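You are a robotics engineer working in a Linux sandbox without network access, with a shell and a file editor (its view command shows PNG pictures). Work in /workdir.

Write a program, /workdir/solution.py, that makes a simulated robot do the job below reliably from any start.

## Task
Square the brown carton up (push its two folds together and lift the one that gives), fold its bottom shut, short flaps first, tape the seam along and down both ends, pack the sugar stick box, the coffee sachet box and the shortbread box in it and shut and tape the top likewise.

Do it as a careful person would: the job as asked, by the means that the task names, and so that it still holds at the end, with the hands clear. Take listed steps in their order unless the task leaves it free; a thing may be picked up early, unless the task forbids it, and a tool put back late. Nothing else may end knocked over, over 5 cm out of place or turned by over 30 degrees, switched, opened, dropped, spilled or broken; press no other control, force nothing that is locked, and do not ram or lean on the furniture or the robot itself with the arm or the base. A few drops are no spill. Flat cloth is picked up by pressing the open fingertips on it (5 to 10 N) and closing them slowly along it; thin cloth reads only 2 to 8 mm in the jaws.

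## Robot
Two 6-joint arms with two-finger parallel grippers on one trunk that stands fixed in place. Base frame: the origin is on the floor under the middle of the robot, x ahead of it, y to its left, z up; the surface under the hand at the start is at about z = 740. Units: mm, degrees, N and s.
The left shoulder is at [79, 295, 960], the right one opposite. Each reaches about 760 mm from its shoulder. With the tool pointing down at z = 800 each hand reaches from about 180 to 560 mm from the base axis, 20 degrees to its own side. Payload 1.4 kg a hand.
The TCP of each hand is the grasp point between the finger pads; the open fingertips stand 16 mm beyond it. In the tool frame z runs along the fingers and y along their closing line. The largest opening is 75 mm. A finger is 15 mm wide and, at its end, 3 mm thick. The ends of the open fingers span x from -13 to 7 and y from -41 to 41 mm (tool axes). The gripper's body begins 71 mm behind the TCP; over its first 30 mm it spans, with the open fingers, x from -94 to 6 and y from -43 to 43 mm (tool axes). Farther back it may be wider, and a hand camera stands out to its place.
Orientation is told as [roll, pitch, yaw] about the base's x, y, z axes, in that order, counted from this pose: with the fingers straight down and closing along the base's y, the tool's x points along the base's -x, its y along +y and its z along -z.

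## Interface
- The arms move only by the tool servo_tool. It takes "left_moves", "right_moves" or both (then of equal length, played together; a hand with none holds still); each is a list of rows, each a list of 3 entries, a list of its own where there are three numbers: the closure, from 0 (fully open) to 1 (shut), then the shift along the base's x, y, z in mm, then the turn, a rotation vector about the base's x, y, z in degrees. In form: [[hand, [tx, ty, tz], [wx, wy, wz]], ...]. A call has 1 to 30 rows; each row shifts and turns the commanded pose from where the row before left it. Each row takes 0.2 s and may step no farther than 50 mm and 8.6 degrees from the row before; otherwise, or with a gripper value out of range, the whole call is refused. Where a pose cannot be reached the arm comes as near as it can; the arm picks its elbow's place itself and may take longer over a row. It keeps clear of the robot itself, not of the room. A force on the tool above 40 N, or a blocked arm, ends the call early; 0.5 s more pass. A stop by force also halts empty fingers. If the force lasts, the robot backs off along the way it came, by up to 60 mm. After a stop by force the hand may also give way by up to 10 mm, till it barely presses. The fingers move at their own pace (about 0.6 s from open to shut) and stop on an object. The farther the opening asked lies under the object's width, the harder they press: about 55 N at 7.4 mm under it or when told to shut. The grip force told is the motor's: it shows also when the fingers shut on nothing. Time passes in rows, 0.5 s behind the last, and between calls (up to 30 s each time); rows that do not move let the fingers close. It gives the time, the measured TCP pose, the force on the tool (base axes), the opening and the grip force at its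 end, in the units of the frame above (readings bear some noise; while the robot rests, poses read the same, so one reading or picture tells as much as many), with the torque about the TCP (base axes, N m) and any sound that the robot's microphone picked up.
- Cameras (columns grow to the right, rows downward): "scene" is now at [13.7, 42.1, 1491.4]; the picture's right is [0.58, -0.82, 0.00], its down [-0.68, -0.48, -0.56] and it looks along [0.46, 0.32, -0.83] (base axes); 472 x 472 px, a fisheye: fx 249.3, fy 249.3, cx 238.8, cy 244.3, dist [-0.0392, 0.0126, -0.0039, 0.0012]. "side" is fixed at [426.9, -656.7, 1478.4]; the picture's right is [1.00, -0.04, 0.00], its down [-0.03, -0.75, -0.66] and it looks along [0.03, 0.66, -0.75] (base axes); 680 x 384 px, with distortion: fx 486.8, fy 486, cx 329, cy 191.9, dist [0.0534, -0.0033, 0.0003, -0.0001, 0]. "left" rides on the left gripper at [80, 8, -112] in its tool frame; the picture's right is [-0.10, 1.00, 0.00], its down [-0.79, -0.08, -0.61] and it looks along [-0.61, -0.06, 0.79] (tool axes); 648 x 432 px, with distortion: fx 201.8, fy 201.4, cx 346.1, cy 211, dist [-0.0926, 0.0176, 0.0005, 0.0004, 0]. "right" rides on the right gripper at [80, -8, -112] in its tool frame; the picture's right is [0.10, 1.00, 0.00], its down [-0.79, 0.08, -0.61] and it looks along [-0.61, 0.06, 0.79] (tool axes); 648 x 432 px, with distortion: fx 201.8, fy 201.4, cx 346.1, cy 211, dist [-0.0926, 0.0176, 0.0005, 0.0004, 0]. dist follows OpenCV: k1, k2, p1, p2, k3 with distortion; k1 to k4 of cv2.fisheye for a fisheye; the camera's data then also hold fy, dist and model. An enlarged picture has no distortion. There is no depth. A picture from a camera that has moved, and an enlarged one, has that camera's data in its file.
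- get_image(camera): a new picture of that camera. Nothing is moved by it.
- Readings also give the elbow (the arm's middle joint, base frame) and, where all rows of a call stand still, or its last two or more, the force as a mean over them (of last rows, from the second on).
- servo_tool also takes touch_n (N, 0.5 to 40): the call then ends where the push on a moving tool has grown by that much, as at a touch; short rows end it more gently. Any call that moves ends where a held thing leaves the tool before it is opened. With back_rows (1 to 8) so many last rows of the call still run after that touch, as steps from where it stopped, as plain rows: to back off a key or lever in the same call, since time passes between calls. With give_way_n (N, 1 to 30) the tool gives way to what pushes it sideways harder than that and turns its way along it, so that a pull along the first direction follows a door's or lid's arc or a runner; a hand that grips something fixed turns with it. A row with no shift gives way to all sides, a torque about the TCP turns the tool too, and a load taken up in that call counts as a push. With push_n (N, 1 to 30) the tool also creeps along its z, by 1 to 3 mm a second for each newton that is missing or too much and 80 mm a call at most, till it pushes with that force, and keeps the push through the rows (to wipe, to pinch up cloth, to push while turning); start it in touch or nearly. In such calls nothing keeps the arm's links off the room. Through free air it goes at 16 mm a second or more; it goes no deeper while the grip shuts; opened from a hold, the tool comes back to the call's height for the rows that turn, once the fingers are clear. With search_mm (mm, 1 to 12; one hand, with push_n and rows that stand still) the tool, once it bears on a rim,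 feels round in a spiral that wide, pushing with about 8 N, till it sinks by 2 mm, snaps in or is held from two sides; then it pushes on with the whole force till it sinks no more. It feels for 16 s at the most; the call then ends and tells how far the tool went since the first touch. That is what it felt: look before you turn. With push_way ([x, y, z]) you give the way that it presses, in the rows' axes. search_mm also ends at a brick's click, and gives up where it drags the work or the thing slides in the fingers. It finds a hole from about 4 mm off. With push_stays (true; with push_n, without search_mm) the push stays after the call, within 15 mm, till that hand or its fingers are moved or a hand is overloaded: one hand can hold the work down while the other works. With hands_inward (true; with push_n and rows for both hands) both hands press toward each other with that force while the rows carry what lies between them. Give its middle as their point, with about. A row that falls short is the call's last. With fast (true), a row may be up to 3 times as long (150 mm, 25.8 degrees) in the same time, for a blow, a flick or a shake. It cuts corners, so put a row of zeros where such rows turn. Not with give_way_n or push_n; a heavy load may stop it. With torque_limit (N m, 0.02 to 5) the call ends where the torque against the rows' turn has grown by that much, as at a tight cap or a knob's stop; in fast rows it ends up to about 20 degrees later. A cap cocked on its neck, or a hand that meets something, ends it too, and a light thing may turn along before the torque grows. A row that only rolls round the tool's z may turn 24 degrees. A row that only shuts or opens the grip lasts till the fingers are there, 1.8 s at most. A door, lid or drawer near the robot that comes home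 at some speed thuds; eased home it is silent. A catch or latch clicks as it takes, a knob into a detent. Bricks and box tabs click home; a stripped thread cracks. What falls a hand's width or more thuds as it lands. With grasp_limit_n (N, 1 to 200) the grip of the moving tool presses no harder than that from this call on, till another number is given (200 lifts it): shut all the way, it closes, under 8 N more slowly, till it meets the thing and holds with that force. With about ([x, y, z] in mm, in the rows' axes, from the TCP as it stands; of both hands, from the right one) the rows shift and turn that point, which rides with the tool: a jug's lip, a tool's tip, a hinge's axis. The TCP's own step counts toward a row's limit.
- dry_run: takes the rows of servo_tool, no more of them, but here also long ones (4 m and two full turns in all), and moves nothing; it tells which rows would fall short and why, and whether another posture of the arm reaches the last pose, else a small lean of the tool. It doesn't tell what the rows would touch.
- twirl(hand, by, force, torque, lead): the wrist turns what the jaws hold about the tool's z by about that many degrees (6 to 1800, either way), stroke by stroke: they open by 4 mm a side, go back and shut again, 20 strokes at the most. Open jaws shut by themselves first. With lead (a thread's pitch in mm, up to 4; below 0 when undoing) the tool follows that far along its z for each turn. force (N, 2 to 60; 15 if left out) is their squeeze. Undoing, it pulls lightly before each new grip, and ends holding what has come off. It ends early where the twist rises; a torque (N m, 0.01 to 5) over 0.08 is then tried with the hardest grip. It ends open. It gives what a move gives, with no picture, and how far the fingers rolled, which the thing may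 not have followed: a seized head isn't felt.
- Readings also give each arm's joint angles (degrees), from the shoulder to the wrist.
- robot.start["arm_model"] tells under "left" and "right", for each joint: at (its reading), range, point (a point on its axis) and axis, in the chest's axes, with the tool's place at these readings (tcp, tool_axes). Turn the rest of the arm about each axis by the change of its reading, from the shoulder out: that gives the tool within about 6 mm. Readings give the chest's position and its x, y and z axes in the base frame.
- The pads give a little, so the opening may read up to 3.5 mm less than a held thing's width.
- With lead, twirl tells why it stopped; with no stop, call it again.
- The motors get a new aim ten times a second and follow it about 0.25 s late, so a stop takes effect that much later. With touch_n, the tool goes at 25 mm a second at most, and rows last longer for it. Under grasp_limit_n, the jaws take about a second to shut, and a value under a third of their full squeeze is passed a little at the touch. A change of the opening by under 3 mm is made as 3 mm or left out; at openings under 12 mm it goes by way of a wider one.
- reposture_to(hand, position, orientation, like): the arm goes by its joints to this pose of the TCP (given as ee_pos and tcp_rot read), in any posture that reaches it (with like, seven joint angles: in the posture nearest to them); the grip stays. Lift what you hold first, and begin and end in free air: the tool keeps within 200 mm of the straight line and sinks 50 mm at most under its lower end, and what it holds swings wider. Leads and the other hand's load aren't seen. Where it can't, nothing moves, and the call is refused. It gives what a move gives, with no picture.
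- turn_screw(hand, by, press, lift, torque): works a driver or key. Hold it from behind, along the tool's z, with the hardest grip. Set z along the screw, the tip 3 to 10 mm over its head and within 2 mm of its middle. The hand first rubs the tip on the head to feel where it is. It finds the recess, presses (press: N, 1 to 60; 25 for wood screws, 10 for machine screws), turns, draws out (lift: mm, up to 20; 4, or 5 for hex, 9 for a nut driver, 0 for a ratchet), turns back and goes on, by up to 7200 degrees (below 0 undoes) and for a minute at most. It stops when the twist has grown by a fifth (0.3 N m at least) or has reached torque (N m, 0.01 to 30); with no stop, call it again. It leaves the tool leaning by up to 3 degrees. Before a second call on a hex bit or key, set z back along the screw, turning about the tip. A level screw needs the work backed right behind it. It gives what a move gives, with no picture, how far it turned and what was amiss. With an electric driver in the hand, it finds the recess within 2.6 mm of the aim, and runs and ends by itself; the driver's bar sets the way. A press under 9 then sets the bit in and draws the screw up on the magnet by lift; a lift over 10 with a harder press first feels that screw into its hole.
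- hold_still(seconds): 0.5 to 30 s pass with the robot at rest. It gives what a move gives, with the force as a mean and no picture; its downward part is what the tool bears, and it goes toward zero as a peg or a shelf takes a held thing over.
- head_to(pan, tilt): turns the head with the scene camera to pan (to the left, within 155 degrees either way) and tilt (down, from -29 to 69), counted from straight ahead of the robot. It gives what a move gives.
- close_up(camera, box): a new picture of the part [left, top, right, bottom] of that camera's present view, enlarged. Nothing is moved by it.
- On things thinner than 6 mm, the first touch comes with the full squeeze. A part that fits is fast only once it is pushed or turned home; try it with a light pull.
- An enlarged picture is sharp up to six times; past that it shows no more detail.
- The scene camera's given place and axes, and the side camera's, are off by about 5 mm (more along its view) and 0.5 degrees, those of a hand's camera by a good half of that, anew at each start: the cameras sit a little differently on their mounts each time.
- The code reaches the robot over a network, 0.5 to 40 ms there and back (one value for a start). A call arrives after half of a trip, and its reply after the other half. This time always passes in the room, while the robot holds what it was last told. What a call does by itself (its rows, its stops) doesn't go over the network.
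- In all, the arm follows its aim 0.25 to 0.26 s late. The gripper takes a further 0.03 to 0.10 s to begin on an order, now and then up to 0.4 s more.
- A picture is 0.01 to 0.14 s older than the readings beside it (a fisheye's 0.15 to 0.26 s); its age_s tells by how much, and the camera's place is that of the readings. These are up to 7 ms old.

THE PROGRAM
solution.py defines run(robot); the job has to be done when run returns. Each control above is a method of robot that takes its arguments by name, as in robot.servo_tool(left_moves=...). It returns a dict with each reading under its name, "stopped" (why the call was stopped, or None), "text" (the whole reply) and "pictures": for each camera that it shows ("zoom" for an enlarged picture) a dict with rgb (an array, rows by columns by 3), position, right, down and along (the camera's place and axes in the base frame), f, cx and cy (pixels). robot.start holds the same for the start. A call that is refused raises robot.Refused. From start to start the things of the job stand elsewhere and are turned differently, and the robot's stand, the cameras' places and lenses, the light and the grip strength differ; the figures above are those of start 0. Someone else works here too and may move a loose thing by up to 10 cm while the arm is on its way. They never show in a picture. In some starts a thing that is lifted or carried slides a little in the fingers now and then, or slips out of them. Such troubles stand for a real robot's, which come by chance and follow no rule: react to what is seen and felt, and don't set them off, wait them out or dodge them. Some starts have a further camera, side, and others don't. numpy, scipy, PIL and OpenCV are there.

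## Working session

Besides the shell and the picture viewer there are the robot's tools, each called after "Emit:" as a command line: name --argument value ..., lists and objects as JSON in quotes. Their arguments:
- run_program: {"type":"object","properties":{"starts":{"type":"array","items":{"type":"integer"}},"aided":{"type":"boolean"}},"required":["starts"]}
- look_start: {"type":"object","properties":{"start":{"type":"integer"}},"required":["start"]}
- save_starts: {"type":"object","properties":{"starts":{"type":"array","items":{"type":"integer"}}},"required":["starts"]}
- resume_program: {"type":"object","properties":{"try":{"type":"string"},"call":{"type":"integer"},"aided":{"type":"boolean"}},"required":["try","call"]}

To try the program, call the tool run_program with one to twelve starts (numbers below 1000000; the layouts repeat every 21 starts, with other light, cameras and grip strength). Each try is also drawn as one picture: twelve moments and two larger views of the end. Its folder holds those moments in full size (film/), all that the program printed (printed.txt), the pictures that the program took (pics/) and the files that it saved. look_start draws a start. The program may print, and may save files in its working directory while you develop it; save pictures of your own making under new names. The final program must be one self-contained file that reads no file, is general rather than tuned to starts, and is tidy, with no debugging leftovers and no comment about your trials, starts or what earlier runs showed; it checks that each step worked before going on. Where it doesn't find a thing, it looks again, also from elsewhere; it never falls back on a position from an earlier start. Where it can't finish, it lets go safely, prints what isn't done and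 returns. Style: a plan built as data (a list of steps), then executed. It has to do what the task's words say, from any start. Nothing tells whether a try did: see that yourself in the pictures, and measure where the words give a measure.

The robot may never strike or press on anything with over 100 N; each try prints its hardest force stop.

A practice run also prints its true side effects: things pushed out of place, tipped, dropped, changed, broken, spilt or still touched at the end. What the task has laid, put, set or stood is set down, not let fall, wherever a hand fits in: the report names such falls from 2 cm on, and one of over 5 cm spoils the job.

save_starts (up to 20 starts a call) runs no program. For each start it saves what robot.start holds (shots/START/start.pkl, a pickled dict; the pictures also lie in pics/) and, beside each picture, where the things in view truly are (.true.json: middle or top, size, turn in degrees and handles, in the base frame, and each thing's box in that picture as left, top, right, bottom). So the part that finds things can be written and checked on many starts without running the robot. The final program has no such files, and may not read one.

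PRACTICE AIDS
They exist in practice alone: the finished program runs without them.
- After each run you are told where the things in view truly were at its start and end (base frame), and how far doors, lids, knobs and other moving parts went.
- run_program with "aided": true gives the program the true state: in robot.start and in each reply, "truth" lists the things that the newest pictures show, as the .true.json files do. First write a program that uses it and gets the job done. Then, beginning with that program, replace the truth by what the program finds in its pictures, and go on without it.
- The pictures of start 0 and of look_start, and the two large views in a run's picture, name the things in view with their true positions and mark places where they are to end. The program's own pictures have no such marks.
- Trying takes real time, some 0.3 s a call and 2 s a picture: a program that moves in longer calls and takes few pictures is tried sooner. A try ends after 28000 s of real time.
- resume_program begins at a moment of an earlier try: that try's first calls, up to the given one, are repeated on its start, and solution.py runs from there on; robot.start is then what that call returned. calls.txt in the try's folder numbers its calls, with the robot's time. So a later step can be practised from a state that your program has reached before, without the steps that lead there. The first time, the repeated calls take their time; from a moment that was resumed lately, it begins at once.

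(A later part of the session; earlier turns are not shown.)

```bash
cd /workdir; cat src/a_geom.py; cat src/b_arms.py
```

```text
"""Square a flat carton up, tape its bottom, pack three boxes in it and tape its top."""
import re
from collections import Counter
from collections.abc import Callable
from contextlib import suppress
from dataclasses import dataclass, field, replace
from functools import cache, cached_property, partial
from itertools import product

import cv2
import numpy as np
from scipy.linalg import block_diag
from scipy.optimize import least_squares, minimize
from scipy.spatial.transform import Rotation

X, Y, Z = np.eye(3)
TABLE = 740.0


class Trouble(Exception):
    """A step did not go as planned."""


class Slipped(Trouble):
    """A held thing left the fingers."""


# ---------------------------------------------------------------- geometry

def cos_sin(degrees):
    return np.cos(np.radians(degrees)), np.sin(np.radians(degrees))


def unit(v):
    return np.asarray(v, float) / np.linalg.norm(v)


def rot(axis, degrees):
    return cv2.Rodrigues(unit(axis) * np.radians(degrees))[0]


def turn_between(start, end):
    """Rotation vector in degrees that takes one orientation to another."""
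    return Rotation.from_matrix(end @ start.T).as_rotvec(degrees=True)


def turned(vector):
    return cv2.Rodrigues(np.radians(np.asarray(vector, float)))[0]


def heading(v):
    return np.degrees(np.arctan2(v[1], v[0]))


def toward(degrees):
    return np.array([*cos_sin(degrees), 0.0])


def wrapped(degrees, period=360):
    return (degrees + period / 2) % period - period / 2


def lookup(x, table):
    """Interpolate the further columns of a table at x in its first column."""
    table = np.array(table, float)
    return [np.interp(x, table[:, 0], column) for column in table.T[1:]]


@cache
def lattice(count):
    return np.stack(np.meshgrid(*[np.linspace(-.5, .5, count)] * 3), -1).reshape(-1, 3)


@dataclass
class Box:
    centre: np.ndarray
    axes: np.ndarray
    size: np.ndarray

    def distance(self, points):
        d = abs((points - self.centre) @ self.axes) - np.asarray(self.size) / 2
        return np.linalg.norm(np.maximum(d, 0), axis=-1) + np.minimum(d.max(-1), 0)

    def points(self, count=2):
        return self.centre + (lattice(count) * self.size) @ self.axes.T


# ---------------------------------------------------------------- the carton

LENGTH, WIDTH, BOARD, FLAP = 240.0, 170.0, 3.5, 86.0
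LONG_HINGE, SHORT_HINGE = 51.0, 47.0
SIDES = ('left', 'right', 'front', 'back')


@dataclass
class Flap:
    hinge: np.ndarray
    up: np.ndarray
    inward: np.ndarray

    def along(self, angle):
        c, s = cos_sin(angle)
        return self.up * c + self.inward * s

    def outward(self, angle):
        c, s = cos_sin(angle)
        return self.up * s - self.inward * c


@dataclass
class Carton:
    """The carton as the robot faces it: a runs to the right, n from front to back, t to the end worked on."""
    x: float
    y: float
    yaw: float
    tip: float = 0.0
    corner: float = 90.0
    floored: bool = False
    flaps: dict = field(default_factory=lambda: dict.fromkeys(SIDES, 0.0))

    @property
    def a(self):
        return toward(self.yaw)

    @cached_property
    def axes(self):
        return rot(self.a, self.tip) @ rot(Z, self.yaw)

    @property
    def n(self):
        return self.axes[:, 1]

    @property
    def t(self):
        return self.axes[:, 2]

    @property
    def foot(self):
        """How far the carton reaches from its middle toward its other end."""
        return LONG_HINGE + (BOARD / 2 if self.floored else FLAP)

    @cached_property
    def centre(self):
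        c, s = cos_sin(self.tip)
        half = WIDTH / 2 * cos_sin(self.corner)[1] + BOARD
        return np.array([self.x, self.y, TABLE + self.foot * abs(c) + half * abs(s)])

    def standing_at(self, point):
        return replace(self, x=point[0], y=point[1])

    def between(self, other, share):
        """This carton, some share of the way to the place of another."""
        return replace(self, **{key: getattr(self, key) * (1 - share) + getattr(other, key) * share for key in ('x', 'y', 'yaw', 'tip')})

    def near(self, other, distance, angle):
        return np.hypot(self.x - other.x, self.y - other.y) < distance and abs(self.yaw - other.yaw) < angle

    def at(self, u=0.0, n=0.0, t=0.0):
        return self.centre + self.axes @ [u, n, t]

    def on_top(self, u=0.0, n=0.0, above=0.0):
        return self.at(u, n, LONG_HINGE + BOARD / 2 + above)

    def tumbled(self):
        """The other ways in which the carton may have come to rest."""
        if self.flaps['back'] == 90 and not self.floored:
            return [Carton(self.x, self.y, self.yaw, 90, floored=True)]
        if self.corner < 30 or any(self.flaps.values()):
            return []
        bottom_up = Carton(self.x, self.y, self.yaw, flaps=dict.fromkeys(SIDES, 90.0))
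        return [replace(self, tip=90 - self.tip)] + [bottom_up] * (self.floored and self.tip == 90)

    def flap(self, side, end=1):
        a, n, t = self.axes.T
        c, s = cos_sin(self.corner)
        across, sign = a * c + n * s, 1 if side in ('right', 'back') else -1
        if side in ('left', 'right'):
            hinge, inward = sign * LENGTH / 2 * a + end * SHORT_HINGE * t, sign * (n * c - a * s)
        else:
            hinge, inward = sign * WIDTH / 2 * across + end * LONG_HINGE * t, -sign * n
        return Flap(self.centre + hinge - inward * BOARD / 2, end * t, inward)

    def tape(self):
        """The corners of the strips of tape that the head camera can see."""
        def strip(start, end):
            return np.array([self.at(u, n, t) for u, t in (start, end) for n in (-24, 24)])

        wall, top = -LENGTH / 2 - BOARD, LONG_HINGE + BOARD / 2
        strips = [strip((wall, -top), (wall, 60 - top))] * self.floored
        return strips + [strip((wall, top), (wall, top - 60)), strip((wall, top), (-wall, top))] * (self.flaps['back'] == 90)

    def panels(self):
        boxes = []
        for side in SIDES:
            span, half = (WIDTH, SHORT_HINGE) if side in ('left', 'right') else (LENGTH, LONG_HINGE)
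            top = self.flap(side)
            hinge = np.cross(top.up, top.inward)
            parts = [(top, 0, -2 * half, span), (top, self.flaps[side], FLAP, span - 6),
                     (self.flap(side, -1), 90 * self.floored, FLAP, span - 6)]
            for flap, angle, reach, breadth in parts:
                along, out = flap.along(angle), flap.outward(angle)
                boxes.append(Box(flap.hinge + along * reach / 2, np.array([hinge, along, out]).T,
                                 np.array([breadth, abs(reach), BOARD])))
        return boxes


# ---------------------------------------------------------------- the hands

DOWN = np.diag([-1.0, 1.0, -1.0])
TIP = np.array([0.0, 0.0, 16.0])
OPEN, PARTED, HALF, SHUT = 0.0, 0.33, 0.5, 1.0
JAWS = 75.0


@dataclass
class Pose:
    """Where a hand is to be, how far shut, and the force and torque it is to exert there."""
    p: np.ndarray
    R: np.ndarray
    grip: float = SHUT
    wrench: np.ndarray = field(default_factory=lambda: np.zeros(6))

    def shifted(self, by):
        return replace(self, p=self.p + by)

    def moved(self, twist):
        return replace(self, p=self.p + twist[:3], R=turned(twist[3:]) @ self.R)

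    def backed(self, by):
        return self.shifted(-by * self.R[:, 2])

    def gripping(self, grip):
        return replace(self, grip=grip)

    def pushing(self, force, at=TIP):
        return replace(self, wrench=self.wrench + np.r_[force, np.cross(self.R @ at / 1000, force)])

    def relaxed(self):
        return replace(self, wrench=np.zeros(6))


def pointing(z, x):
    z = unit(z)
    x = unit(x - z * (x @ z))
    return np.c_[x, np.cross(z, x), z]


def tilted(direction, tilt, roll=0.0):
    """Fingers tilted from straight down toward a heading, then rolled about themselves."""
    return rot(Z, direction) @ rot(Y, -tilt) @ DOWN @ rot(Z, roll)


def placed(point, R, spot=TIP, grip=SHUT):
    """The pose that has a spot of the hand at a point."""
    return Pose(point - R @ spot, R, grip)


def finger_outline(lengths):
    share = (16 - np.array(lengths, float)) / 81
    return np.array([[x, y, 16 - 81 * k] for k in share for x in (-8 - 86 * k, 7 - k) for y in (-3 - 6 * k, 3 + 6 * k)])


FINGERS = finger_outline(np.linspace(16, -40, 29))
FINGERTIP = finger_outline([16, 10])


def touching(point, direction, R):
    """Shut fingertips just touching a surface at a point, coming along a direction."""
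    pose = placed(point, R, np.array([0, 0, 13.0]))
    return pose.shifted(-direction * ((pose.p + FINGERTIP @ R.T - point) @ direction).max())


def pinching(flap, angle, offset, slant, radius=62):
    """Jaws astride a flap, offset along its hinge and slanted along it (a vector as long as the angle)."""
    c, s = cos_sin(np.linalg.norm(slant))
    along, way = flap.along(angle), unit(slant)
    return Pose(flap.hinge + radius * along + offset, pointing(way * s - along * c, -way * c - along * s))


def pressing(flap, angle, radius, offset, R, force=0.0, gap=0.0, grip=SHUT):
    """Fingers on the outside of a flap; the force is that which it would take near the flap's rim."""
    along, out = flap.along(angle), flap.outward(angle)
    pose = placed(flap.hinge + radius * along + offset, R, TIP, grip)
    outline = FINGERS + np.sign(FINGERS) * Y * JAWS * (1 - grip) / 2
    points = pose.p + outline @ R.T - flap.hinge
    heights = np.where(points @ along < FLAP, points @ out, np.inf)
    first = heights.argmin()
    return pose.shifted(out * (1 + gap - heights[first])).pushing(-out * force * 72 / (points[first] @ along), outline[first])


# ---------------------------------------------------------------- the arms

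JOINT_STOPS = np.array([[-148, -88, 14, -88, 2, -118.0], [173, 118, 175, 88, 178, 118]])
# an elbow that is nearly straight sways, so the last of its range is left unused
JOINT_LOW, JOINT_HIGH = JOINT_STOPS[0] + [0, 0, 17, 0, 0, 0], JOINT_STOPS[1]
JOINT_STIFFNESS = np.array([80, 80, 80, 15, 12, 10.0])
UPPER_ARM, FOREARM, WRIST_LINK = 264.0, np.array([245.0, 0.0, 60.0]), 74.0
WRIST_TO_TCP = np.array([44.0, 0.0, 166.3])
FLANGE = np.array([[0, 0, 1.0], [0, 1, 0], [-1, 0, 0]])
SHELF = Box(np.array([0, 0, 835.0]), np.eye(3), np.array([310, 1000, 44]))
TABLE_TOP = Box(np.array([700, 0, TABLE - 50]), np.eye(3), np.array([1040, 3000, 100]))


def likeness(q, others):
    """How alike the errors of an arm are at some joint angles and at others."""
    return np.exp(-.5 * (((q - others) / [45, 65, 65, 50, 80, 130]) ** 2).sum(-1))


class Arm:
    """Kinematics, errors, softness and bulk of one arm, and what it was last told."""

    def __init__(self, side):
        self.side, self.sign = side, -1 if side == 'left' else 1
        self.base = np.array([60, -300.0 * self.sign, 960])
        self.pose = self.aim = None
        self.adrift = False
        self.offsets, self.postures, self.bumps = np.zeros(6), np.zeros((1, 6)), np.zeros((1, 6))
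        self.unload()

    def unload(self):
        self.load, self.weight, self.mass_centre = np.zeros((0, 4)), 0.0, np.zeros(3)

    def chain(self, q):
        """The TCP's place and axes as they are read, and each joint's place and axis."""
        R = rot(Z, self.sign * q[0])
        places, axes = [self.base, self.base + R @ [20, 0, 0]], [self.sign * Z] + [R[:, 1]] * 3
        for angle, link in ((q[1], UPPER_ARM * Z), (q[2] - 90, FOREARM), (q[3], WRIST_LINK * X)):
            R = R @ rot(Y, angle)
            places.append(places[-1] + R @ link)
        axes.append(-self.sign * R[:, 2])
        R = R @ rot(Z, -self.sign * (q[4] - 90))
        axes.append(self.sign * R[:, 0])
        R = R @ rot(X, self.sign * q[5]) @ FLANGE
        return places[-1] + R @ WRIST_TO_TCP, R, np.array(places + places[-1:]), np.array(axes)

    def jacobian(self, q):
        """The TCP's shift and turn for a degree of each joint."""
        p, _, places, axes = self.chain(q)
        return np.c_[np.radians(np.cross(axes, p - places)), axes].T

    def learn(self, postures, errors, spreads):
        """Model the hand's errors, measured at some postures, as offsets of the joints and a smooth rest."""
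        self.postures, rest = np.array(postures), np.repeat([25, .8], 3)
        J = np.concatenate([self.jacobian(q) for q in postures])
        spread = 3 * J @ J.T + np.kron(likeness(self.postures[:, None], self.postures), np.diag(rest)) + block_diag(*spreads)
        weights = np.linalg.solve(spread, np.ravel(errors))
        self.offsets, self.bumps = 3 * J.T @ weights, weights.reshape(-1, 6) * rest

    def error(self, q):
        """The shift and turn from where the hand is read to where it truly is."""
        return self.jacobian(q) @ self.offsets + likeness(q, self.postures) @ self.bumps

    def pose_at(self, q, grip):
        return Pose(*self.chain(q)[:2], grip).moved(self.error(q))

    def joints(self, pose):
        """Joint angles that truly give a pose."""
        q = self.inverse(pose)
        for _ in range(2):
            q = self.inverse(pose.moved(-self.error(q)))
        return q

    def inverse(self, pose):
        """Joint angles at which a pose is read; beyond reach, the elbow's angle falls below its range."""
        wrist = pose.p - pose.R @ WRIST_TO_TCP - self.base
        swing = heading(wrist)
        M = rot(Z, -swing) @ pose.R @ FLANGE.T
        pitch = wrapped(np.degrees(np.arctan2(-M[2, 0], M[0, 0])) - 60) + 60
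        c, s = cos_sin(pitch)
        out, up = np.hypot(*wrist[:2]) - 20 - WRIST_LINK * c, wrist[2] + WRIST_LINK * s
        fore, span = np.linalg.norm(FOREARM), np.hypot(out, up)
        bend = np.arccos(np.clip((span ** 2 - UPPER_ARM ** 2 - fore ** 2) / (2 * UPPER_ARM * fore), -1, 1))
        lift = np.degrees(np.arctan2(out, up) - np.arctan2(fore * np.sin(bend), UPPER_ARM + fore * np.cos(bend)))
        elbow = np.degrees(bend + np.arctan2(FOREARM[2], FOREARM[0])) - max(0.0, span - UPPER_ARM - fore)
        return np.array([self.sign * swing, lift, elbow, pitch + 90 - lift - elbow,
                         90 - self.sign * np.degrees(np.arcsin(np.clip(M[1, 0], -1, 1))),
                         self.sign * np.degrees(np.arctan2(-M[1, 2], M[1, 1]))])

    def margin(self, pose):
        """Degrees left to the nearest joint limit."""
        q = self.joints(pose)
        return np.minimum(q - JOINT_LOW, JOINT_HIGH - q).min()

    def nearest(self, pose):
        """Joint angles within their ranges that give a pose, or nearly."""
        def miss(q):
            near = self.pose_at(q, pose.grip)
            return np.r_[near.p - pose.p + (near.R - pose.R) @ TIP, 1.5 * turn_between(pose.R, near.R)]

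        q = self.joints(pose)
        if (q > JOINT_LOW + 3).all() and (q < JOINT_HIGH - 3).all():
            return q
        fit = least_squares(miss, np.clip(q, JOINT_LOW + 4, JOINT_HIGH - 4), bounds=(JOINT_LOW + 3, JOINT_HIGH - 3), max_nfev=20)
        if np.linalg.norm(fit.fun) > 25:
            raise Trouble(f'the {self.side} hand cannot reach {pose.p.round()}')
        return fit.x

    def command(self, pose):
        """The aim beyond a pose that makes the soft joints exert the pose's wrench there."""
        q = self.nearest(pose)
        torque = np.r_[np.degrees(pose.wrench[:3]) / 1000, pose.wrench[3:]] @ self.jacobian(q)
        q = np.clip(q + np.degrees(torque / JOINT_STIFFNESS), *JOINT_STOPS + [[1], [-1]])
        return Pose(*self.chain(q)[:2], pose.grip)

    def firmly(self, pose, force, at=TIP, stretch=88.0):
        """A pose that exerts a force, or as much of it as the arm can without counting as blocked."""
        give = np.linalg.norm(self.command(pose.pushing(force / 2, at)).p - self.command(pose).p) * 2
        return pose.pushing(force * stretch / max(give, stretch), at)

    def bearing(self, pose):
        return pose.pushing(self.weight * Z, self.mass_centre)

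    def eased(self, pose, spot=np.zeros(3), spare=8.0):
        """The pose, tilted outward about a spot of the hand as far as it takes to reach it."""
        axis = np.cross(pose.p - self.base, Z)
        options = [placed(pose.p + pose.R @ spot, rot(axis, tilt) @ pose.R, spot, pose.grip) for tilt in range(0, 60, 2)]
        return next((option for option in options if self.margin(option) > spare), pose)

    def balls(self, q, grip):
        """Balls (x, y, z, radius) that cover the hand, its load and the arm."""
        pose, places = self.pose_at(q, grip), self.chain(q)[2]
        half = JAWS * (1 - grip) / 2
        finger = [(0, 1, 9, 8), (-8, 3, -8, 13), (-4, 4, -33, 12), (-35, 6, -33, 19), (-4, 4, -58, 12),
                  (-45, 5, -58, 21), (-80, 3, -60, 13)]
        hand = [(x, side * (half + y), z, r) for x, y, z, r in finger for side in (-1, 1)]
        hand += [(x, y, -86, 20) for x in (-78, -44, -10) for y in (-27, 0, 27)]
        hand += [(-44, 0, -130, 33), (88, -8 * self.sign, -122, 21), (35, 0, -130, 14)]
        hand = np.r_[np.array(hand, float), self.load]
        elbow, bend, wrist = places[2:5]
        links = [(*wrist, 45), (*bend, 45)] + [(*(bend + (elbow - bend) * k), 42) for k in (.25, .5, .75, 1)]
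        return np.r_[np.c_[pose.p + hand[:, :3] @ pose.R.T, hand[:, 3]], links]

    def gaps(self, path, grip, boxes, others=()):
        """How far the arm keeps, at each of some joint angles, from its base, each box, each group of other balls and the axis it swings about."""
        balls = np.array([self.balls(q, grip) for q in path])
        centres, radii = balls[..., :3], balls[..., 3]
        offset = centres - self.base
        column = np.hypot(np.maximum(np.hypot(offset[..., 0], offset[..., 1]) - 62, 0), np.maximum(offset[..., 2] - 30, 0))
        gaps = [column] + [box.distance(centres) for box in [SHELF, TABLE_TOP, *boxes]]
        gaps += [(np.linalg.norm(centres[:, :, None] - group[:, :3], axis=-1) - group[:, 3]).min(-1) - 25 for group in others]
        wrist_out = [(self.chain(q)[2][4] - self.base) @ toward(self.sign * q[0]) for q in path]
        return np.c_[(np.array(gaps) - radii).min(-1).T, np.array(wrist_out) - 50]


def joint_line(start, end, step=4.0):
    return np.linspace(start, end, int(abs((end - start) * [2, 2, 1.5, 1, 1, .7]).max() / step) + 2)


def find_route(start, end, clear):
    """Joint angles from start to end, by a few random detours if the direct way is not clear."""
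    if clear(start, end):
        return [start, end]
    random = np.random.default_rng(0)
    trees = [[[start]], [[end]]]
    for attempt in range(600):
        grown, other = trees[attempt % 2], trees[1 - attempt % 2]
        branch = grown[random.integers(len(grown)) if attempt % 4 > 1 else 0]
        aim = other[0][0] if random.random() < .5 else branch[-1]
        via = branch[-1] + (aim - branch[-1]) * random.random() + random.normal(size=6) * random.uniform(4, 25)
        via = np.clip(via, JOINT_LOW + 8, JOINT_HIGH - 8)
        if not clear(branch[-1], via):
            continue
        grown.append(branch + [via])
        for meeting in sorted(other, key=lambda b: np.linalg.norm(b[-1] - via))[:2]:
            if clear(via, meeting[-1]):
                route = (grown[-1] + meeting[::-1])[::1 if attempt % 2 == 0 else -1]
                for i in range(len(route) - 2, 0, -1):
                    if clear(route[i - 1], route[i + 1]):
                        del route[i]
                return route
    return None


class Body:
    """Moves the two arms and keeps the latest readings."""

    def __init__(self, robot):
        self.robot, self.reading, self.sounds = robot, robot.start, ''
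        self.left, self.right = self.arms = Arm('left'), Arm('right')
        for arm in self.arms:
            self.resync(arm, 1 - self.opening(arm) / JAWS)

    def call(self, name, **arguments):
        try:
            reply = getattr(self.robot, name)(**arguments)
        except self.robot.Refused as refusal:
            raise Trouble(f'{name} was refused ({refusal})') from None
        if 'left_ee_pos' in reply:
            self.reading = reply
        self.sounds += ''.join(line for line in reply['text'].split('\n') if 'heard' in line)
        return reply

    def opening(self, arm):
        return self.reading[arm.side + '_grip_width']

    def read(self, arm):
        R = Rotation.from_euler('xyz', self.reading[arm.side + '_tcp_rot'], degrees=True).as_matrix() @ DOWN
        return Pose(np.array(self.reading[arm.side + '_ee_pos'], float), R, 1 - self.opening(arm) / JAWS)

    def measured(self, arm):
        hand = self.read(arm)
        return hand.moved(arm.error(arm.inverse(hand)))

    def balls(self):
        return np.concatenate([arm.balls(arm.inverse(self.read(arm)), self.read(arm).grip) for arm in self.arms])

    def resync(self, arm, grip):
        grip = float(np.clip(grip, 0, 1))
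        arm.pose, arm.aim, arm.adrift = self.measured(arm).gripping(grip), self.read(arm).gripping(grip), True

    def stay(self, name, **arguments):
        """Make a call that is to leave both hands where they are, and bring them back if it is stopped."""
        poses = {arm: [arm.pose] for arm in self.arms}
        if self.call(name, **arguments)['stopped']:
            for arm in self.arms:
                self.resync(arm, arm.aim.grip)
            self.move(poses)

    def wait(self, seconds):
        self.stay('hold_still', seconds=seconds)

    def anchor(self, arm):
        """Tell a hand its aim outright: rows only add to it, and after a stop it is known but roughly."""
        arm.adrift = False
        with suppress(Trouble):
            self.stay('reposture_to', hand=arm.side, position=arm.aim.p.tolist(), like=self.reading[arm.side + '_joint angles'],
                      orientation=Rotation.from_matrix(arm.aim.R @ DOWN).as_euler('xyz', degrees=True).tolist())

    def play(self, paths, step, turn, options):
        """Play the lists of poses in paths together; gives why it ended early, if it did, and at which pose."""
        rows, aims, stage = {arm: [] for arm in paths}, {arm: [arm.aim] for arm in paths}, []
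        for i in range(max(map(len, paths.values()))):
            goals = {arm: arm.command(path[min(i, len(path) - 1)]) for arm, path in paths.items()}
            steps = {arm: (goal.p - aims[arm][-1].p, turn_between(aims[arm][-1].R, goal.R)) for arm, goal in goals.items()}
            count = int(max(max(np.linalg.norm(d) / step, np.linalg.norm(w) / turn) for d, w in steps.values())) + 1
            stage += [i] * count
            for arm, (d, w) in steps.items():
                for _ in range(count):
                    rows[arm].append([float(goals[arm].grip), (d / count).tolist(), (w / count).tolist()])
                    aims[arm].append(Pose(aims[arm][-1].p + d / count, turned(w / count) @ aims[arm][-1].R, goals[arm].grip))
        for first in range(0, len(stage), 30):
            reply = self.call('servo_tool', **{arm.side + '_moves': rows[arm][first:first + 30] for arm in paths}, **options)
            row = re.search(r'row (\d+)', reply['stopped'] or '')
            last = min(first + (int(row[1]) if row else 30), len(stage))
            for arm in paths:
                arm.aim = aims[arm][last]
            if reply['stopped'] or 'out of reach' in reply['text']:
                for arm in self.arms if reply['stopped'] else paths:
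                    self.resync(arm, arm.aim.grip)
                return reply['stopped'] or 'a pose was out of reach', stage[last - 1]
        for arm, path in paths.items():
            arm.pose = path[-1]
        return None, None

    def move(self, paths, step=20.0, turn=7.0, **options):
        """Lead arms through their lists of poses, going on once, more slowly, after a stop.

        A stop relaxes both arms, so an idle one has to take up its push again."""
        idle = {arm: [arm.pose] for arm in self.arms if arm not in paths and arm.pose.wrench.any()}
        for pace in (step, step * .6):
            reason, stage = self.play(paths, pace, turn, options)
            if not reason:
                return
            if idle:
                self.play(idle, 20, 7, {})
            if 'left the tool' in reason:
                raise Slipped('the held thing has left the fingers')
            paths = {arm: path[min(stage + ('reach' in reason), len(path) - 1):] for arm, path in paths.items()}
        raise Trouble(reason)

    def go(self, arm, *path, **options):
        self.move({arm: path}, **options)

    def route(self, arm, goal, boxes):
        """Poses that take an arm to a goal clear of the boxes and of the other arm."""
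        other = self.arms[arm is self.left]
        others = [other.balls(q, other.aim.grip) for q in (other.inverse(other.aim), other.nearest(other.pose))]
        others.append(np.array([[*other.base + height * Z, 70] for height in (-50, 30)]))
        start, end, grip = arm.nearest(arm.pose), arm.nearest(goal), min(arm.pose.grip, goal.grip)
        at_ends = arm.gaps([start, end], grip, boxes, others)

        def clear(room, a, b):
            line = joint_line(a, b)
            need = (at_ends - 2 + abs(line[:, None] - [start, end]).max(-1, keepdims=True) / 2).min(1)
            return (arm.gaps(line, grip, boxes, others) > np.minimum(need, room)).all()

        corners = find_route(start, end, partial(clear, 22)) or find_route(start, end, partial(clear, 10))
        if corners is None:
            raise Trouble(f'no clear way for the {arm.side} hand')
        poses = [arm.pose_at(q, goal.grip) for a, b in zip(corners, corners[1:]) for q in joint_line(a, b, 7)[1:]]
        return [arm.bearing(pose) for pose in poses[:-1] + [goal]]

    def travel(self, arm, goal, boxes):
        self.go(arm, *self.route(arm, goal, boxes), step=35, turn=8.4)
        if arm.adrift:
            self.anchor(arm)
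```

```bash
cd /workdir; cat v/k1.py; echo ------; cat v/e1.py; echo ------; cat v/st.py; echo -----; cat src/dev_hook.py | head -120; ls runs | tail -30
```

```text
from e1 import *
import glob,os,pickle
rows=[]
for r in sorted(glob.glob('/workdir/runs/1[23][0-9]_*')):
    name=os.path.basename(r)
    if int(name[:3])<125 or not os.path.exists(r+'/looks.pkl'): continue
    b=Body(Fake()); e=Rec(b)
    for l in looks(name):
        if l['kind']!='carton' or not l.get('result'): continue
        c=unplain(l['result'])
        if not ((c.floored and not any(c.flaps.values())) or (not c.floored and c.flaps['back']==90)): continue
        e.views=[]; e.queue=[l]; e.mount,e.wood=l['mount'],l['wood']; v=e.look(0)
        top=2*c.centre[2]-TABLE if not c.floored or c.tip else c.at(t=LONG_HINGE+FLAP)[2]
        top=max(p.points()[:,2].max() for p in c.panels()); mid=np.mean([np.min(np.concatenate([p.points() for p in c.panels()])@toward(c.yaw+90)),np.max(np.concatenate([p.points() for p in c.panels()])@toward(c.yaw+90))])
        o=c.centre*[1,1,0]+toward(c.yaw+90)*(mid-c.centre@toward(c.yaw+90))+top*Z
        P=np.array([[o+u*c.a+n*toward(c.yaw+90) for n in range(-65,66,5)] for u in range(-100,101,10)])
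        hid=v.sample(v.hidden,P)>.1; Lg=v.sample(v.light,P)-v.wood[2]; T=v.sample(v.tone[...,0],P); card=v.sample(v.shows('card','wood','orange'),P)>.5
        ok=~hid&card
        if ok.sum()<30: continue
        kind='up' if not c.floored else 'lying' if c.tip else 'open'
        tint=np.median(np.median(T[:,10:17],1)-np.median(T[:,[0,1,2,-3,-2,-1]],1))
        rows.append((kind,name,l['n'],hid.mean(),*np.percentile(Lg[ok],[15,50,85]),tint))
pickle.dump(rows,open('k1.pkl','wb'))
for k in ('up','lying','open'):
    for lo,hi in ((0,.02),(.02,1)):
        R=[x for x in rows if x[0]==k and lo<=x[3]<hi]; A=np.array([x[3:] for x in R])
        if not R: continue
        print(k,lo,len(R))
        for j,nm in enumerate(('hid','p15','p50','p85','tint')): 
            o=np.argsort(A[:,j]); print('   ',nm,np.percentile(A[:,j],[0,2,10,50,90,98,100]).round(2).tolist(),R[o[0]][1:3],R[o[-1]][1:3])
------
"""replay recorded looks through the real Eyes:  e1.py RUN n1 n2 ... (numbers or kinds)"""
import sys; sys.path.insert(0,'/workdir')
from vis import *
Body.measured,Body.opening=REAL
class Rec(RealEyes):
    def look(s,points):
        l=s.l=s.queue.pop(0); s.body.reading=l['reading']
        for a,x in zip(s.body.arms,l['load']): a.load=x
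        s.v=View(l['pic'],s.mount,s.wood,s.body.balls()); s.views.append(s.v); return s.v
def evid(e): return np.dstack([np.clip(128+127*e,0,255)]*3).astype(np.uint8)
def replay(runs,show=(),ev=False,recal=False):
    L=withtruth(sum([looks(r) for r in runs],[])); b=Body(Fake()); e=Rec(b); e.views=[]; ims=[]; lab=[]; done=False
    for i,l in enumerate(L):
        k=l['kind']; lastc=unplain(l['result']) if k=='carton' and l.get('result') else locals().get('lastc'); e.queue=L[i:]; t0=time.time(); out=''; S=None; g=l['g']; E=None; b.reading=l['reading']
        if not recal or e.wood is None or k=='learn_wood': e.mount,e.wood=l['mount'],l['wood']
        if k=='learn_wood': e.learn_wood(); continue
        if k=='calibrate' and recal and not done: e.calibrate(); done=True; print('mount',e.mount[:3],e.mount[3:].round(2).tolist()); continue
        if not (k in show or l['n'] in show): continue
        if k=='room': r=e.room(); out=f'{r.front} {r.left} {[(f.centre,f.size) for f in r.fixtures]}'; S=[f.points() for f in r.fixtures]
        elif k=='carton':
            c=e.carton(g,l['anywhere']); t=l['c']; S=[p.points() for p in c.panels()] if c else []; E=e.v.cardness()
            out=cstr(c)+' true '+cstr(t)
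        elif k=='goods':
            G=e.goods(g,lastc,l['anywhere']) or {}; S=[x.points() for x in G.values()]; E=e.v.colouring('red','green','blue')
            out=' '.join(f"{n[:3]} {np.r_[x.centre[:2]-l['T'][n]['centre'][:2],wrapped(heading(x.axes[:,0])-l['T'][n]['yaw'],180)]}" for n,x in G.items())
        elif k=='gun':
            x=e.gun(g,l['anywhere']); t=l['truth'].get('red tape gun'); S=gun_outline(x.centre,x.axes) if x else []; E=e.v.colouring('orange','red')
            out='none' if x is None else f"{x.centre} "+(f"err {np.r_[x.centre[:2]-t['centre'][:2],wrapped(heading(x.axes[:,0])-t['yaw'])]}" if t else '')
        elif k=='roller':
            D.T=l['T']; P,G=true_gun(g[1]); r=e.roller(b.measured(b.right),*g); out=f'read-true {g[0]-P} '+('none' if r is None else f'err {r[0]-P} {turn_between(G,r[1])}')
            S=gun_outline(r[0]-r[1]@GUN_ROLLER,r[1]) if r else []; E=e.v.colouring('orange','red')
        else: e.look(0); S=[]
        print(l['n'],k,out.replace('  ',' '),f'{time.time()-t0:.1f}s')
        ims.append(draw(l['pic']['rgb'],e.v,S)); lab.append(l['n'])
        if ev and E is not None: ims.append(evid(E)); lab.append('')
    return ims,lab
if __name__=='__main__':
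    I=[];B=[]
    for r in sys.argv[1].split(','):
        r,_,n=r.partition(':'); print('==',r); ims,lab=replay(r.split('+'),[int(x) if x.isdigit() else x for x in sys.argv[2:]+n.split(':')],'ev' in sys.argv,'cal' in sys.argv); I+=ims; B+=lab
    if I: sheet(I,min(len(I),4 if len(I)<9 else 6),scale=.8 if len(I)<9 else .6,labels=B)
------
"""load a job at a saved state"""
import sys,pickle; sys.path.insert(0,'/workdir')
from dry2 import *
def unplain(x):
    if isinstance(x,dict): return {k:unplain(v) for k,v in x.items()}
    if isinstance(x,list): return [unplain(v) for v in x]
    if isinstance(x,tuple) and len(x)==3 and isinstance(x[0],str) and x[0]=='__': return getattr(M,x[1])(**unplain(x[2]))
    if isinstance(x,tuple): return tuple(unplain(v) for v in x)
    return x
def load(run,n):
    st=unplain(pickle.load(open(f'/workdir/runs/{run}/states.pkl','rb'))[n]); job,r=newjob(1); job.__dict__.update(st['job'])
    for a,x in zip(job.body.arms,st['arms']): a.__dict__.update(x)
    return job
-----
# ======== development only
import sys,pickle,warnings,types,traceback
warnings.simplefilter('ignore'); np.set_printoptions(precision=1,suppress=True,linewidth=200)
sys.path.insert(0,'/workdir')
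from lib0 import project as _project
EDGE=dict(enumerate([(250,735),(260,520),(200,600),(245,530),(295,440),(330,530),(240,600),(210,620),(340,470),(205,500),(265,550),(225,520),(300,520),(205,600),(340,540),(270,500),(270,500),(200,520),(230,600),(215,600),(270,460)]))
import builtins
LOG=open('log.txt','w'); TRACK=open('track.txt','w')
def print(*a,**k): builtins.print(*a,file=LOG,flush=True)
D=types.SimpleNamespace(n=0,T={},job=None,looks=[],states={},start=None,fails=[])
def note(reply):
    for t in reply.get('truth',[]): D.T[t['name'].replace('brown carton ','')]=dict(t,n=D.n)
def true_carton(guess=None):
    T=D.T; g=lambda k:np.array(T[k]['centre'],float)
    if not all(k in T for k in ('back wall','brown carton','back top flap','back bottom flap')): return None
    C=(g('back wall')+g('brown carton'))/2
    d=g('back wall')-g('brown carton'); t=np.array(T['back wall']['axis'],float); corner=180-T['back wall']['now']
    if 'back top flap' in T and 'back bottom flap' in T: t=unit(np.array(T['back top flap']['pivot'])-T['back bottom flap']['pivot'])
    a=np.array(T['back top flap']['axis'],float) if 'back top flap' in T else a
    a=unit(a)*np.sign(a@toward(-65)); yaw=heading(a); floored=guess.floored if guess else False
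    end='top' if floored else 'bottom'; t=unit(g('back '+end+' flap') if 0 else np.array(T['back '+end+' flap']['pivot'])-g('back wall'))
    tip=np.degrees(np.arctan2(-t@np.cross(Z,a),t[2])); n=np.cross(t,a)
    if (g('back wall')-g('brown carton'))@n<0: d=-d
    if abs(corner-90)>1.5 and (d@a>0)!=(corner<90): corner=180-corner
    flaps={}
    for k in SIDES:
        f=T.get(f'{k} {end} flap')
        if f and (k=='front' or k+' wall' in T):
            v=g(k+' wall' if k!='front' else 'brown carton')-C
            if k in('left','right'): side='right' if v@a>0 else 'left'
            else: side='back' if v@n>0 else 'front'
            flaps[side]=f['now']
    c=Carton(C[0],C[1],yaw,tip,corner,floored,dict(dict.fromkeys(SIDES,0.),**flaps)); c.z=C[2]; c.roll=np.degrees(np.arcsin(a[2])); return c
def cstr(c):
    if c is None: return '?'
    return f"({c.x:.0f},{c.y:.0f}) yaw {c.yaw:.0f}"+(f" tip {c.tip:.0f}" if abs(c.tip)>1.5 else '')+(f" roll {c.roll:.0f}" if abs(getattr(c,'roll',0))>1.5 else '')+(f" dz {c.z-c.centre[2]:.0f}" if abs(getattr(c,'z',c.centre[2])-c.centre[2])>3 else '')+(f" al {c.corner:.0f}" if abs(c.corner-90)>2.5 else '')+' '+' '.join(f'{k[0]}{v:.0f}' for k,v in c.flaps.items() if abs(v)>1.5)
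def true_box(name,size):
    t=D.T[name]; return on_table(*t['centre'][:2],t['yaw'],size)
def record(kind,pic,guess):
    b=D.job.body; D.looks.append(dict(kind=kind,n=D.n,pic={k:v for k,v in pic.items() if k!='rgb'},png=cv2.imencode('.png',pic['rgb'])[1],truth={k:v for k,v in D.T.items() if v['n']==D.n},guess=plain(guess),reading={k:v for k,v in b.reading.items() if k not in('pictures','truth','text')},load=[a.load for a in b.arms],step=D.step))
def plain(x):
    if isinstance(x,dict): return {k:plain(v) for k,v in x.items()}
    if isinstance(x,list): return [plain(v) for v in x]
    if isinstance(x,tuple): return tuple(plain(v) for v in x)
    if hasattr(x,'__dataclass_fields__'): return ('__',type(x).__name__,{k:plain(getattr(x,k)) for k in x.__dataclass_fields__})
    return x
def unplain(x):
    if isinstance(x,dict): return {k:unplain(v) for k,v in x.items()}
    if isinstance(x,list): return [unplain(v) for v in x]
    if isinstance(x,tuple) and len(x)==3 and isinstance(x[0],str) and x[0]=='__': return globals()[x[1]](**unplain(x[2]))
    if isinstance(x,tuple): return tuple(unplain(v) for v in x)
    return x
#EYES
_ch=Eyes.calibrate_hand
def ch(arm,views,hands,*things):
    pickle.dump(plain(dict(side=arm.side,pics=D.hp[-len(views):],hands=hands,things=list(things),T=dict(D.T))),open(f'cal_{arm.side}.pkl','wb')); return _ch(arm,views,hands,*things)
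Eyes.calibrate_hand=staticmethod(ch); _hv=Eyes.hand_view; D.hp=[]
def hv(s,arm):
    v=_hv(s,arm); p=D.last['pictures'][arm.side]; D.hp.append(dict(pic={k:x for k,x in p.items() if k!='rgb'},png=cv2.imencode('.png',p['rgb'])[1])); return v
Eyes.hand_view=hv
def fresh(k): return D.T.get(k,{}).get('n',-9)>=D.n-1
_look=Eyes.look
def look(s,points):
    v=_look(s,points); f=sys._getframe(1); kind=f.f_code.co_name; L=f.f_locals
    record(kind,D.last['pictures']['zoom'],[L.get(k) for k in ('point','axes','height')] if kind=='roller' else L.get('guess',L.get('guesses',L.get('carton')))); D.looks[-1].update(mount=s.mount,wood=s.wood,anywhere=L.get('anywhere')); return v
Eyes.look=look
def spy(name,report):
    f=getattr(Eyes,name)
    def g(s,*a):
        r=f(s,*a); D.looks[-1]['result']=plain(r)
        try: t='NOT SEEN' if r is None and name!='calibrate' else report(s,r,*a)
        except Exception as e: t=f'? {e!r}'
        if t: print('   see',D.n,name,t)
        return r
    setattr(Eyes,name,g)
def rep_carton(s,c,g,any):
    t=true_carton(g); moved=g and (np.hypot(c.x-g.x,c.y-g.y)>40 or c.tip!=g.tip)
    if t is None or not fresh('back wall'): return f'moved {cstr(g)} -> {cstr(c)}' if moved else ''
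    e=np.array([c.x-t.x,c.y-t.y,c.yaw-t.yaw,c.corner-t.corner])
    if moved or (abs(e)>[6,6,3,8]).any() or abs(c.tip-t.tip)>20: return f'{"moved "+cstr(g)+" -> " if moved else ""}{cstr(c)} TRUE {cstr(t)}'
def berr(b,k,per): return np.r_[b.centre[:2]-D.T[k]['centre'][:2],wrapped(heading(b.axes[:,0])-D.T[k]['yaw'],per)]
def rep_goods(s,G,g,c,any):
    return ' '.join(f'{k[:3]} {berr(b,k,180)}' for k,b in G.items() if fresh(k) and abs(berr(b,k,180)).max()>6)+' '.join(f' {k[:3]} moved {(b.centre-g[k].centre)[:2]}' for k,b in G.items() if g[k] and np.linalg.norm(b.centre-g[k].centre)>25)
def rep_gun(s,b,g,any):
    k='red tape gun'; return (f'err {berr(b,k,360)}' if fresh(k) and abs(berr(b,k,360)).max()>6 else '')+(f' moved {(b.centre-g.centre)[:2]}' if g and np.linalg.norm(b.centre-g.centre)>30 else '')
def rep_roller(s,r,hand,point,axes,h):
    A=D.job.carton.axes; out=f'seen-read {(r[0]-point)@A} turn {turn_between(axes,r[1])@A}'
    if fresh('red tape gun'): P,G=true_gun(axes); out+=f' err {(r[0]-P)@A}'
    return out
spy('carton',rep_carton); spy('goods',rep_goods); spy('gun',rep_gun); spy('roller',rep_roller); spy('calibrate',lambda s,r:f'{s.mount[:3]} {s.mount[3:].round(2).tolist()}')
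spy('room',lambda s,r:f'{r.front} {r.left} {[(f.centre[:2],f.size[1]) for f in r.fixtures]}')
def true_gun(axes):
    t=D.T['red tape gun']; c=np.array(t['centre'],float); d=unit(c-np.array(t['handles'][0]))
    from scipy.optimize import least_squares
    def res(w):
        G=turned(w)@axes; v=G[:,1] if abs(G[2,1])<abs(G[2,0]) else G[:,0]
        return np.r_[(G@unit([94,18,0])-d)*57,np.degrees(np.arccos(G[2,2]))-t['tilt'],w*[.05,.05,.5]]
    G=turned(least_squares(res,np.zeros(3)).x)@axes; return c+G@GUN_ROLLER,G
def roller_str(job):
    b=job.body; m=b.measured(b.right); spot,hold=job.gun_in_hand; c=true_carton(job.carton); out=f" rol{((m.p+m.R@spot-c.on_top())@c.axes).round()}"
    if 'look' in OPT:
        job.eyes.look(m.p+m.R@spot+lattice(2)*250); P,G=true_gun(m.R@hold.T); out+=f" true{((P-c.on_top())@c.axes).round()} turn{(turn_between(m.R@hold.T,G)@c.axes).round()}"
    if OPT.get('look')=='2' and (m.p+m.R@spot-c.on_top())@c.a>30:
        if not hasattr(D,'side'): D.side=b.call('get_image',camera='side')['pictures']['side']
        u,v=_project(D.side,c.on_top(110))[0]; b.call('close_up',camera='side',box=[int(u-57),int(v-40),int(u+57),int(v+40)])
    return out
_call=Body.call
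def call(s,name,**k):
    D.n+=1; r=D.last=_call(s,name,**k); note(r)
    f=sys._getframe(1); names=[]
    while f:
        if f.f_code.co_name not in('go','move','play','run','run1','f','call','g','<module>') and f.f_code.co_filename==call.__code__.co_filename: names.append(f.f_code.co_name)
        f=f.f_back
    try: c=cstr(true_carton(D.job.carton))+('' if fresh('back wall') else '?')
    except Exception: c='?'
    builtins.print(D.n,name[:5],'<'.join(names[:3]),'|',c,'|',*[f"{k[:3]}{np.array(D.T[k]['centre']).round().astype(int).tolist()}{D.T[k]['yaw']:.0f}{'' if fresh(k) else '?'}".replace(' ','') for k in ['red tape gun',*GOODS] if k in D.T],'|',*[f"{a.side[0]}{s.measured(a).p.round().astype(int).tolist()}{s.opening(a):.0f}".replace(' ','') for a in s.arms],*[l for l in r['text'].split('\n') if 'heard' in l or 'reach' in l],file=TRACK,flush=True)
    return r
Body.call=call
_play=Body.play
def play(s,*a):
127_start4
128_start11
129_start11
130_start11
130_start12
130_start14
130_start15
130_start16
130_start17
131_start12
132_start12
133_start12
133_start14
133_start17
133_start18
133_start19
133_start20
134_start21
134_start23
134_start26
134_start27
134_start35
134_start40
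135_start35
136_start35
137_start35
138_start28
138_start32
138_start37
138_start38
```

```bash
cd /workdir; cat sm.sh; ./sm.sh 138 | cut -c1-220 | head -120
```

```text
#!/bin/bash
# sm.sh PREFIX : only the unusual lines of the logs
for d in $(ls -d runs/${1}*); do echo "== $d"; grep -E "FAILED|!!|  stop|moved|NOT SEEN|Error|line |Not done|packed and|tape the|tint|  hand |calibrate \[" $d/log.txt | grep -v "^Could\|(448,-95) yaw -45 l86 r86 f90 b90 -> (4[67].,-[78].)" | cut -c1-150 | sed 's/  */ /g;s/\. / /g;s/\.\]/]/g;s/\[ /[/g;s/; the commanded.*//;s/l90 r90 f90 b90/shut/g' | awk '/tint/{m=99;for(i=2;i<=NF;i++){g=$i;gsub(/[^0-9-]/,"",g);if(g+0<m)m=g+0}; printf " tintmin %d\n",m;next}/ hand (left|right)/{m=0;split($0,p,"[");n=split(p[3],q," ");for(i=1;i<=n;i++)if(q[i]+0>m)m=q[i]+0; print " hand",$2,$3,$4,"max",m;next}/tape the (top|bottom):.*rr/{n=gsub(/r/,"r",$0); print $1,$2,$3,$6,$7,$9,n"r",gsub(/snap/,"")"snap";next}{print}' | awk '/^ (hand|tintmin|see [0-9]* calibrate)/{printf "%s;",$0;next}{print}'; done
== runs/138_start28
 see 9 calibrate [2.7 1.7 6.7] [0.0, 0.79, 0.08]; hand left 12 0.89 max 13; hand right 12 0.66 max 13; see 127 goods sho moved [-85.1 28.3]
14 #323 t=650 bottom: (448,-88) -33 21r 1snap
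 tintmin 15; tintmin 16;28 #582 t=1207 top: (444,-84) -35 21r 2snap
 tintmin 13; tintmin 15;The carton is packed and taped.
== runs/138_start32
 see 9 calibrate [-1.7 1.7 11.3] [0.01, -0.09, 0.26]; hand left 12 0.87 max 47; hand right 12 0.91 max 6;14 #325 t=647 bottom: (438,-94) -37 20r 1snap
 tintmin 15; tintmin 16; see 379 goods sug moved [27.6 -19.3]
FAILED pack the sugar stick box: the sugar stick box is out of reach | 395 (442,-46) yaw -42 
 see 417 goods sug moved [-38.6 7.1]
28 #626 t=1276 top: (444,-87) -35 21r 2snap
 tintmin 12; tintmin 15;The carton is packed and taped.
== runs/138_start37
 see 9 calibrate [-1 -0.2 3.2] [0.09, 0.05, 0.17]; hand left 12 0.88 max 24; hand right 12 0.94 max 7;14 #321 t=629 bottom: (432,-92) -38 19r 1snap
 tintmin 15; tintmin 16; see 357 carton moved (426,-62) yaw -42 -> (445,-22) yaw -42 tip 90 
FAILED stand the carton top up: the carton does not stand | 357 (414,-54) yaw -42 
 see 366 carton moved (445,-22) yaw -42 tip 90 -> (412,-53) yaw -43 shut
 see 378 carton moved (466,-77) yaw -50 tip 90 -> (385,143) yaw -45 shut
 stop 381 a pose was out of reach
 stop 382 a pose was out of reach
 !! 382 ['approach:1200', 'lay_down:1643'] a pose was out of reach
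FAILED tip the carton over: a pose was out of reach | 382 (389,142) yaw -45 tip 180 dz -85 shut
 stop 388 a pose was out of reach
 stop 389 a pose was out of reach
 !! 389 ['let_go:1220', 'run1:2209'] a pose was out of reach
 stop 397 a pose was out of reach
 stop 398 a pose was out of reach
 !! 398 ['approach:1200', 'lay_down:1643'] a pose was out of reach
FAILED tip the carton over: a pose was out of reach | 398 (389,142) yaw -45 tip 180 dz -85 shut
 stop 404 a pose was out of reach
 stop 405 a pose was out of reach
 !! 405 ['let_go:1220', 'run1:2209'] a pose was out of reach
 stop 412 a pose was out of reach
 stop 413 a pose was out of reach
 !! 413 ['approach:1200', 'lay_down:1643'] a pose was out of reach
FAILED tip the carton over: a pose was out of reach | 413 (389,142) yaw -45 tip 180 dz -85 shut
 stop 419 a pose was out of reach
 stop 420 a pose was out of reach
 !! 420 ['let_go:1220', 'run1:2209'] a pose was out of reach
 stop 428 a pose was out of reach
 stop 429 a pose was out of reach
 !! 429 ['approach:1200', 'lay_down:1643'] a pose was out of reach
FAILED tip the carton over: a pose was out of reach | 429 (389,142) yaw -45 tip 180 dz -85 shut
 stop 435 a pose was out of reach
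 stop 436 a pose was out of reach
 !! 436 ['let_go:1220', 'run1:2209'] a pose was out of reach
 stop 444 a pose was out of reach
 stop 445 a pose was out of reach
 !! 445 ['approach:1200', 'lay_down:1643'] a pose was out of reach
FAILED tip the carton over: a pose was out of reach | 445 (389,142) yaw -45 tip 180 dz -85 shut
 stop 451 a pose was out of reach
 stop 452 a pose was out of reach
 !! 452 ['let_go:1220', 'run1:2209'] a pose was out of reach
Not done: tip the carton over, stand the carton top up, pack the sugar stick box, pack the coffee sachet box, pack the shortbread box, lay the tape gu
== runs/138_start38
 see 9 calibrate [0.2 -1.6 -2 ] [0.04, 0.05, -0.1]; hand left 12 0.95 max 7; hand right 11 0.94 max 12;14 #295 t=592 bottom: (374,-164) -52 19r 1snap
 tintmin 13; tintmin 14; stop 323 a pose was out of reach
 stop 324 a pose was out of reach
 !! 324 ['approach:1200', 'take_handle:1678'] a pose was out of reach
FAILED stand the carton top up: a pose was out of reach | 324 (428,-102) yaw -59 tip 90 
 stop 330 a pose was out of reach
 stop 331 a pose was out of reach
 !! 331 ['let_go:1220', 'run1:2209'] a pose was out of reach
 stop 332 a pose was out of reach
 see 337 carton moved (429,-100) yaw -59 tip 90 -> (433,12) yaw -119 shut
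 see 338 carton moved (433,12) yaw -119 shut -> (475,-9) yaw -118 tip 90 
 see 348 carton moved (433,-99) yaw -64 tip 90 -> (400,-116) yaw -63 shut
 see 349 carton moved (400,-116) yaw -63 shut -> (443,-96) yaw -63 tip 90 
 stop 362 a pose was out of reach
 stop 363 a pose was out of reach
 !! 363 ['approach:1200', 'take_handle:1678'] a pose was out of reach
FAILED stand the carton top up: a pose was out of reach | 363 (435,-102) yaw -63 tip 90 
 stop 369 a pose was out of reach
 stop 370 a pose was out of reach
 !! 370 ['let_go:1220', 'run1:2209'] a pose was out of reach
 stop 371 a pose was out of reach
 stop 380 a pose was out of reach
 stop 381 a pose was out of reach
 !! 381 ['approach:1200', 'take_handle:1678'] a pose was out of reach
FAILED stand the carton top up: a pose was out of reach | 381 (435,-102) yaw -63 tip 90 
 stop 387 a pose was out of reach
 stop 388 a pose was out of reach
 !! 388 ['let_go:1220', 'run1:2209'] a pose was out of reach
 stop 389 a pose was out of reach
 stop 398 a pose was out of reach
 stop 399 a pose was out of reach
 !! 399 ['approach:1200', 'take_handle:1678'] a pose was out of reach
FAILED stand the carton top up: a pose was out of reach | 399 (435,-102) yaw -63 tip 90 
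 stop 405 a pose was out of reach
 stop 406 a pose was out of reach
 !! 406 ['let_go:1220', 'run1:2209'] a pose was out of reach
 stop 407 a pose was out of reach
 stop 416 a pose was out of reach
 stop 417 a pose was out of reach
 !! 417 ['approach:1200', 'take_handle:1678'] a pose was out of reach
FAILED stand the carton top up: a pose was out of reach | 417 (435,-102) yaw -63 tip 90 
 stop 423 a pose was out of reach
 stop 424 a pose was out of reach
 !! 424 ['let_go:1220', 'run1:2209'] a pose was out of reach
 stop 425 a pose was out of reach
Not done: stand the carton top up, pack the sugar stick box, pack the coffee sachet box, pack the shortbread box, lay the tape gun ready, fold the lef
```

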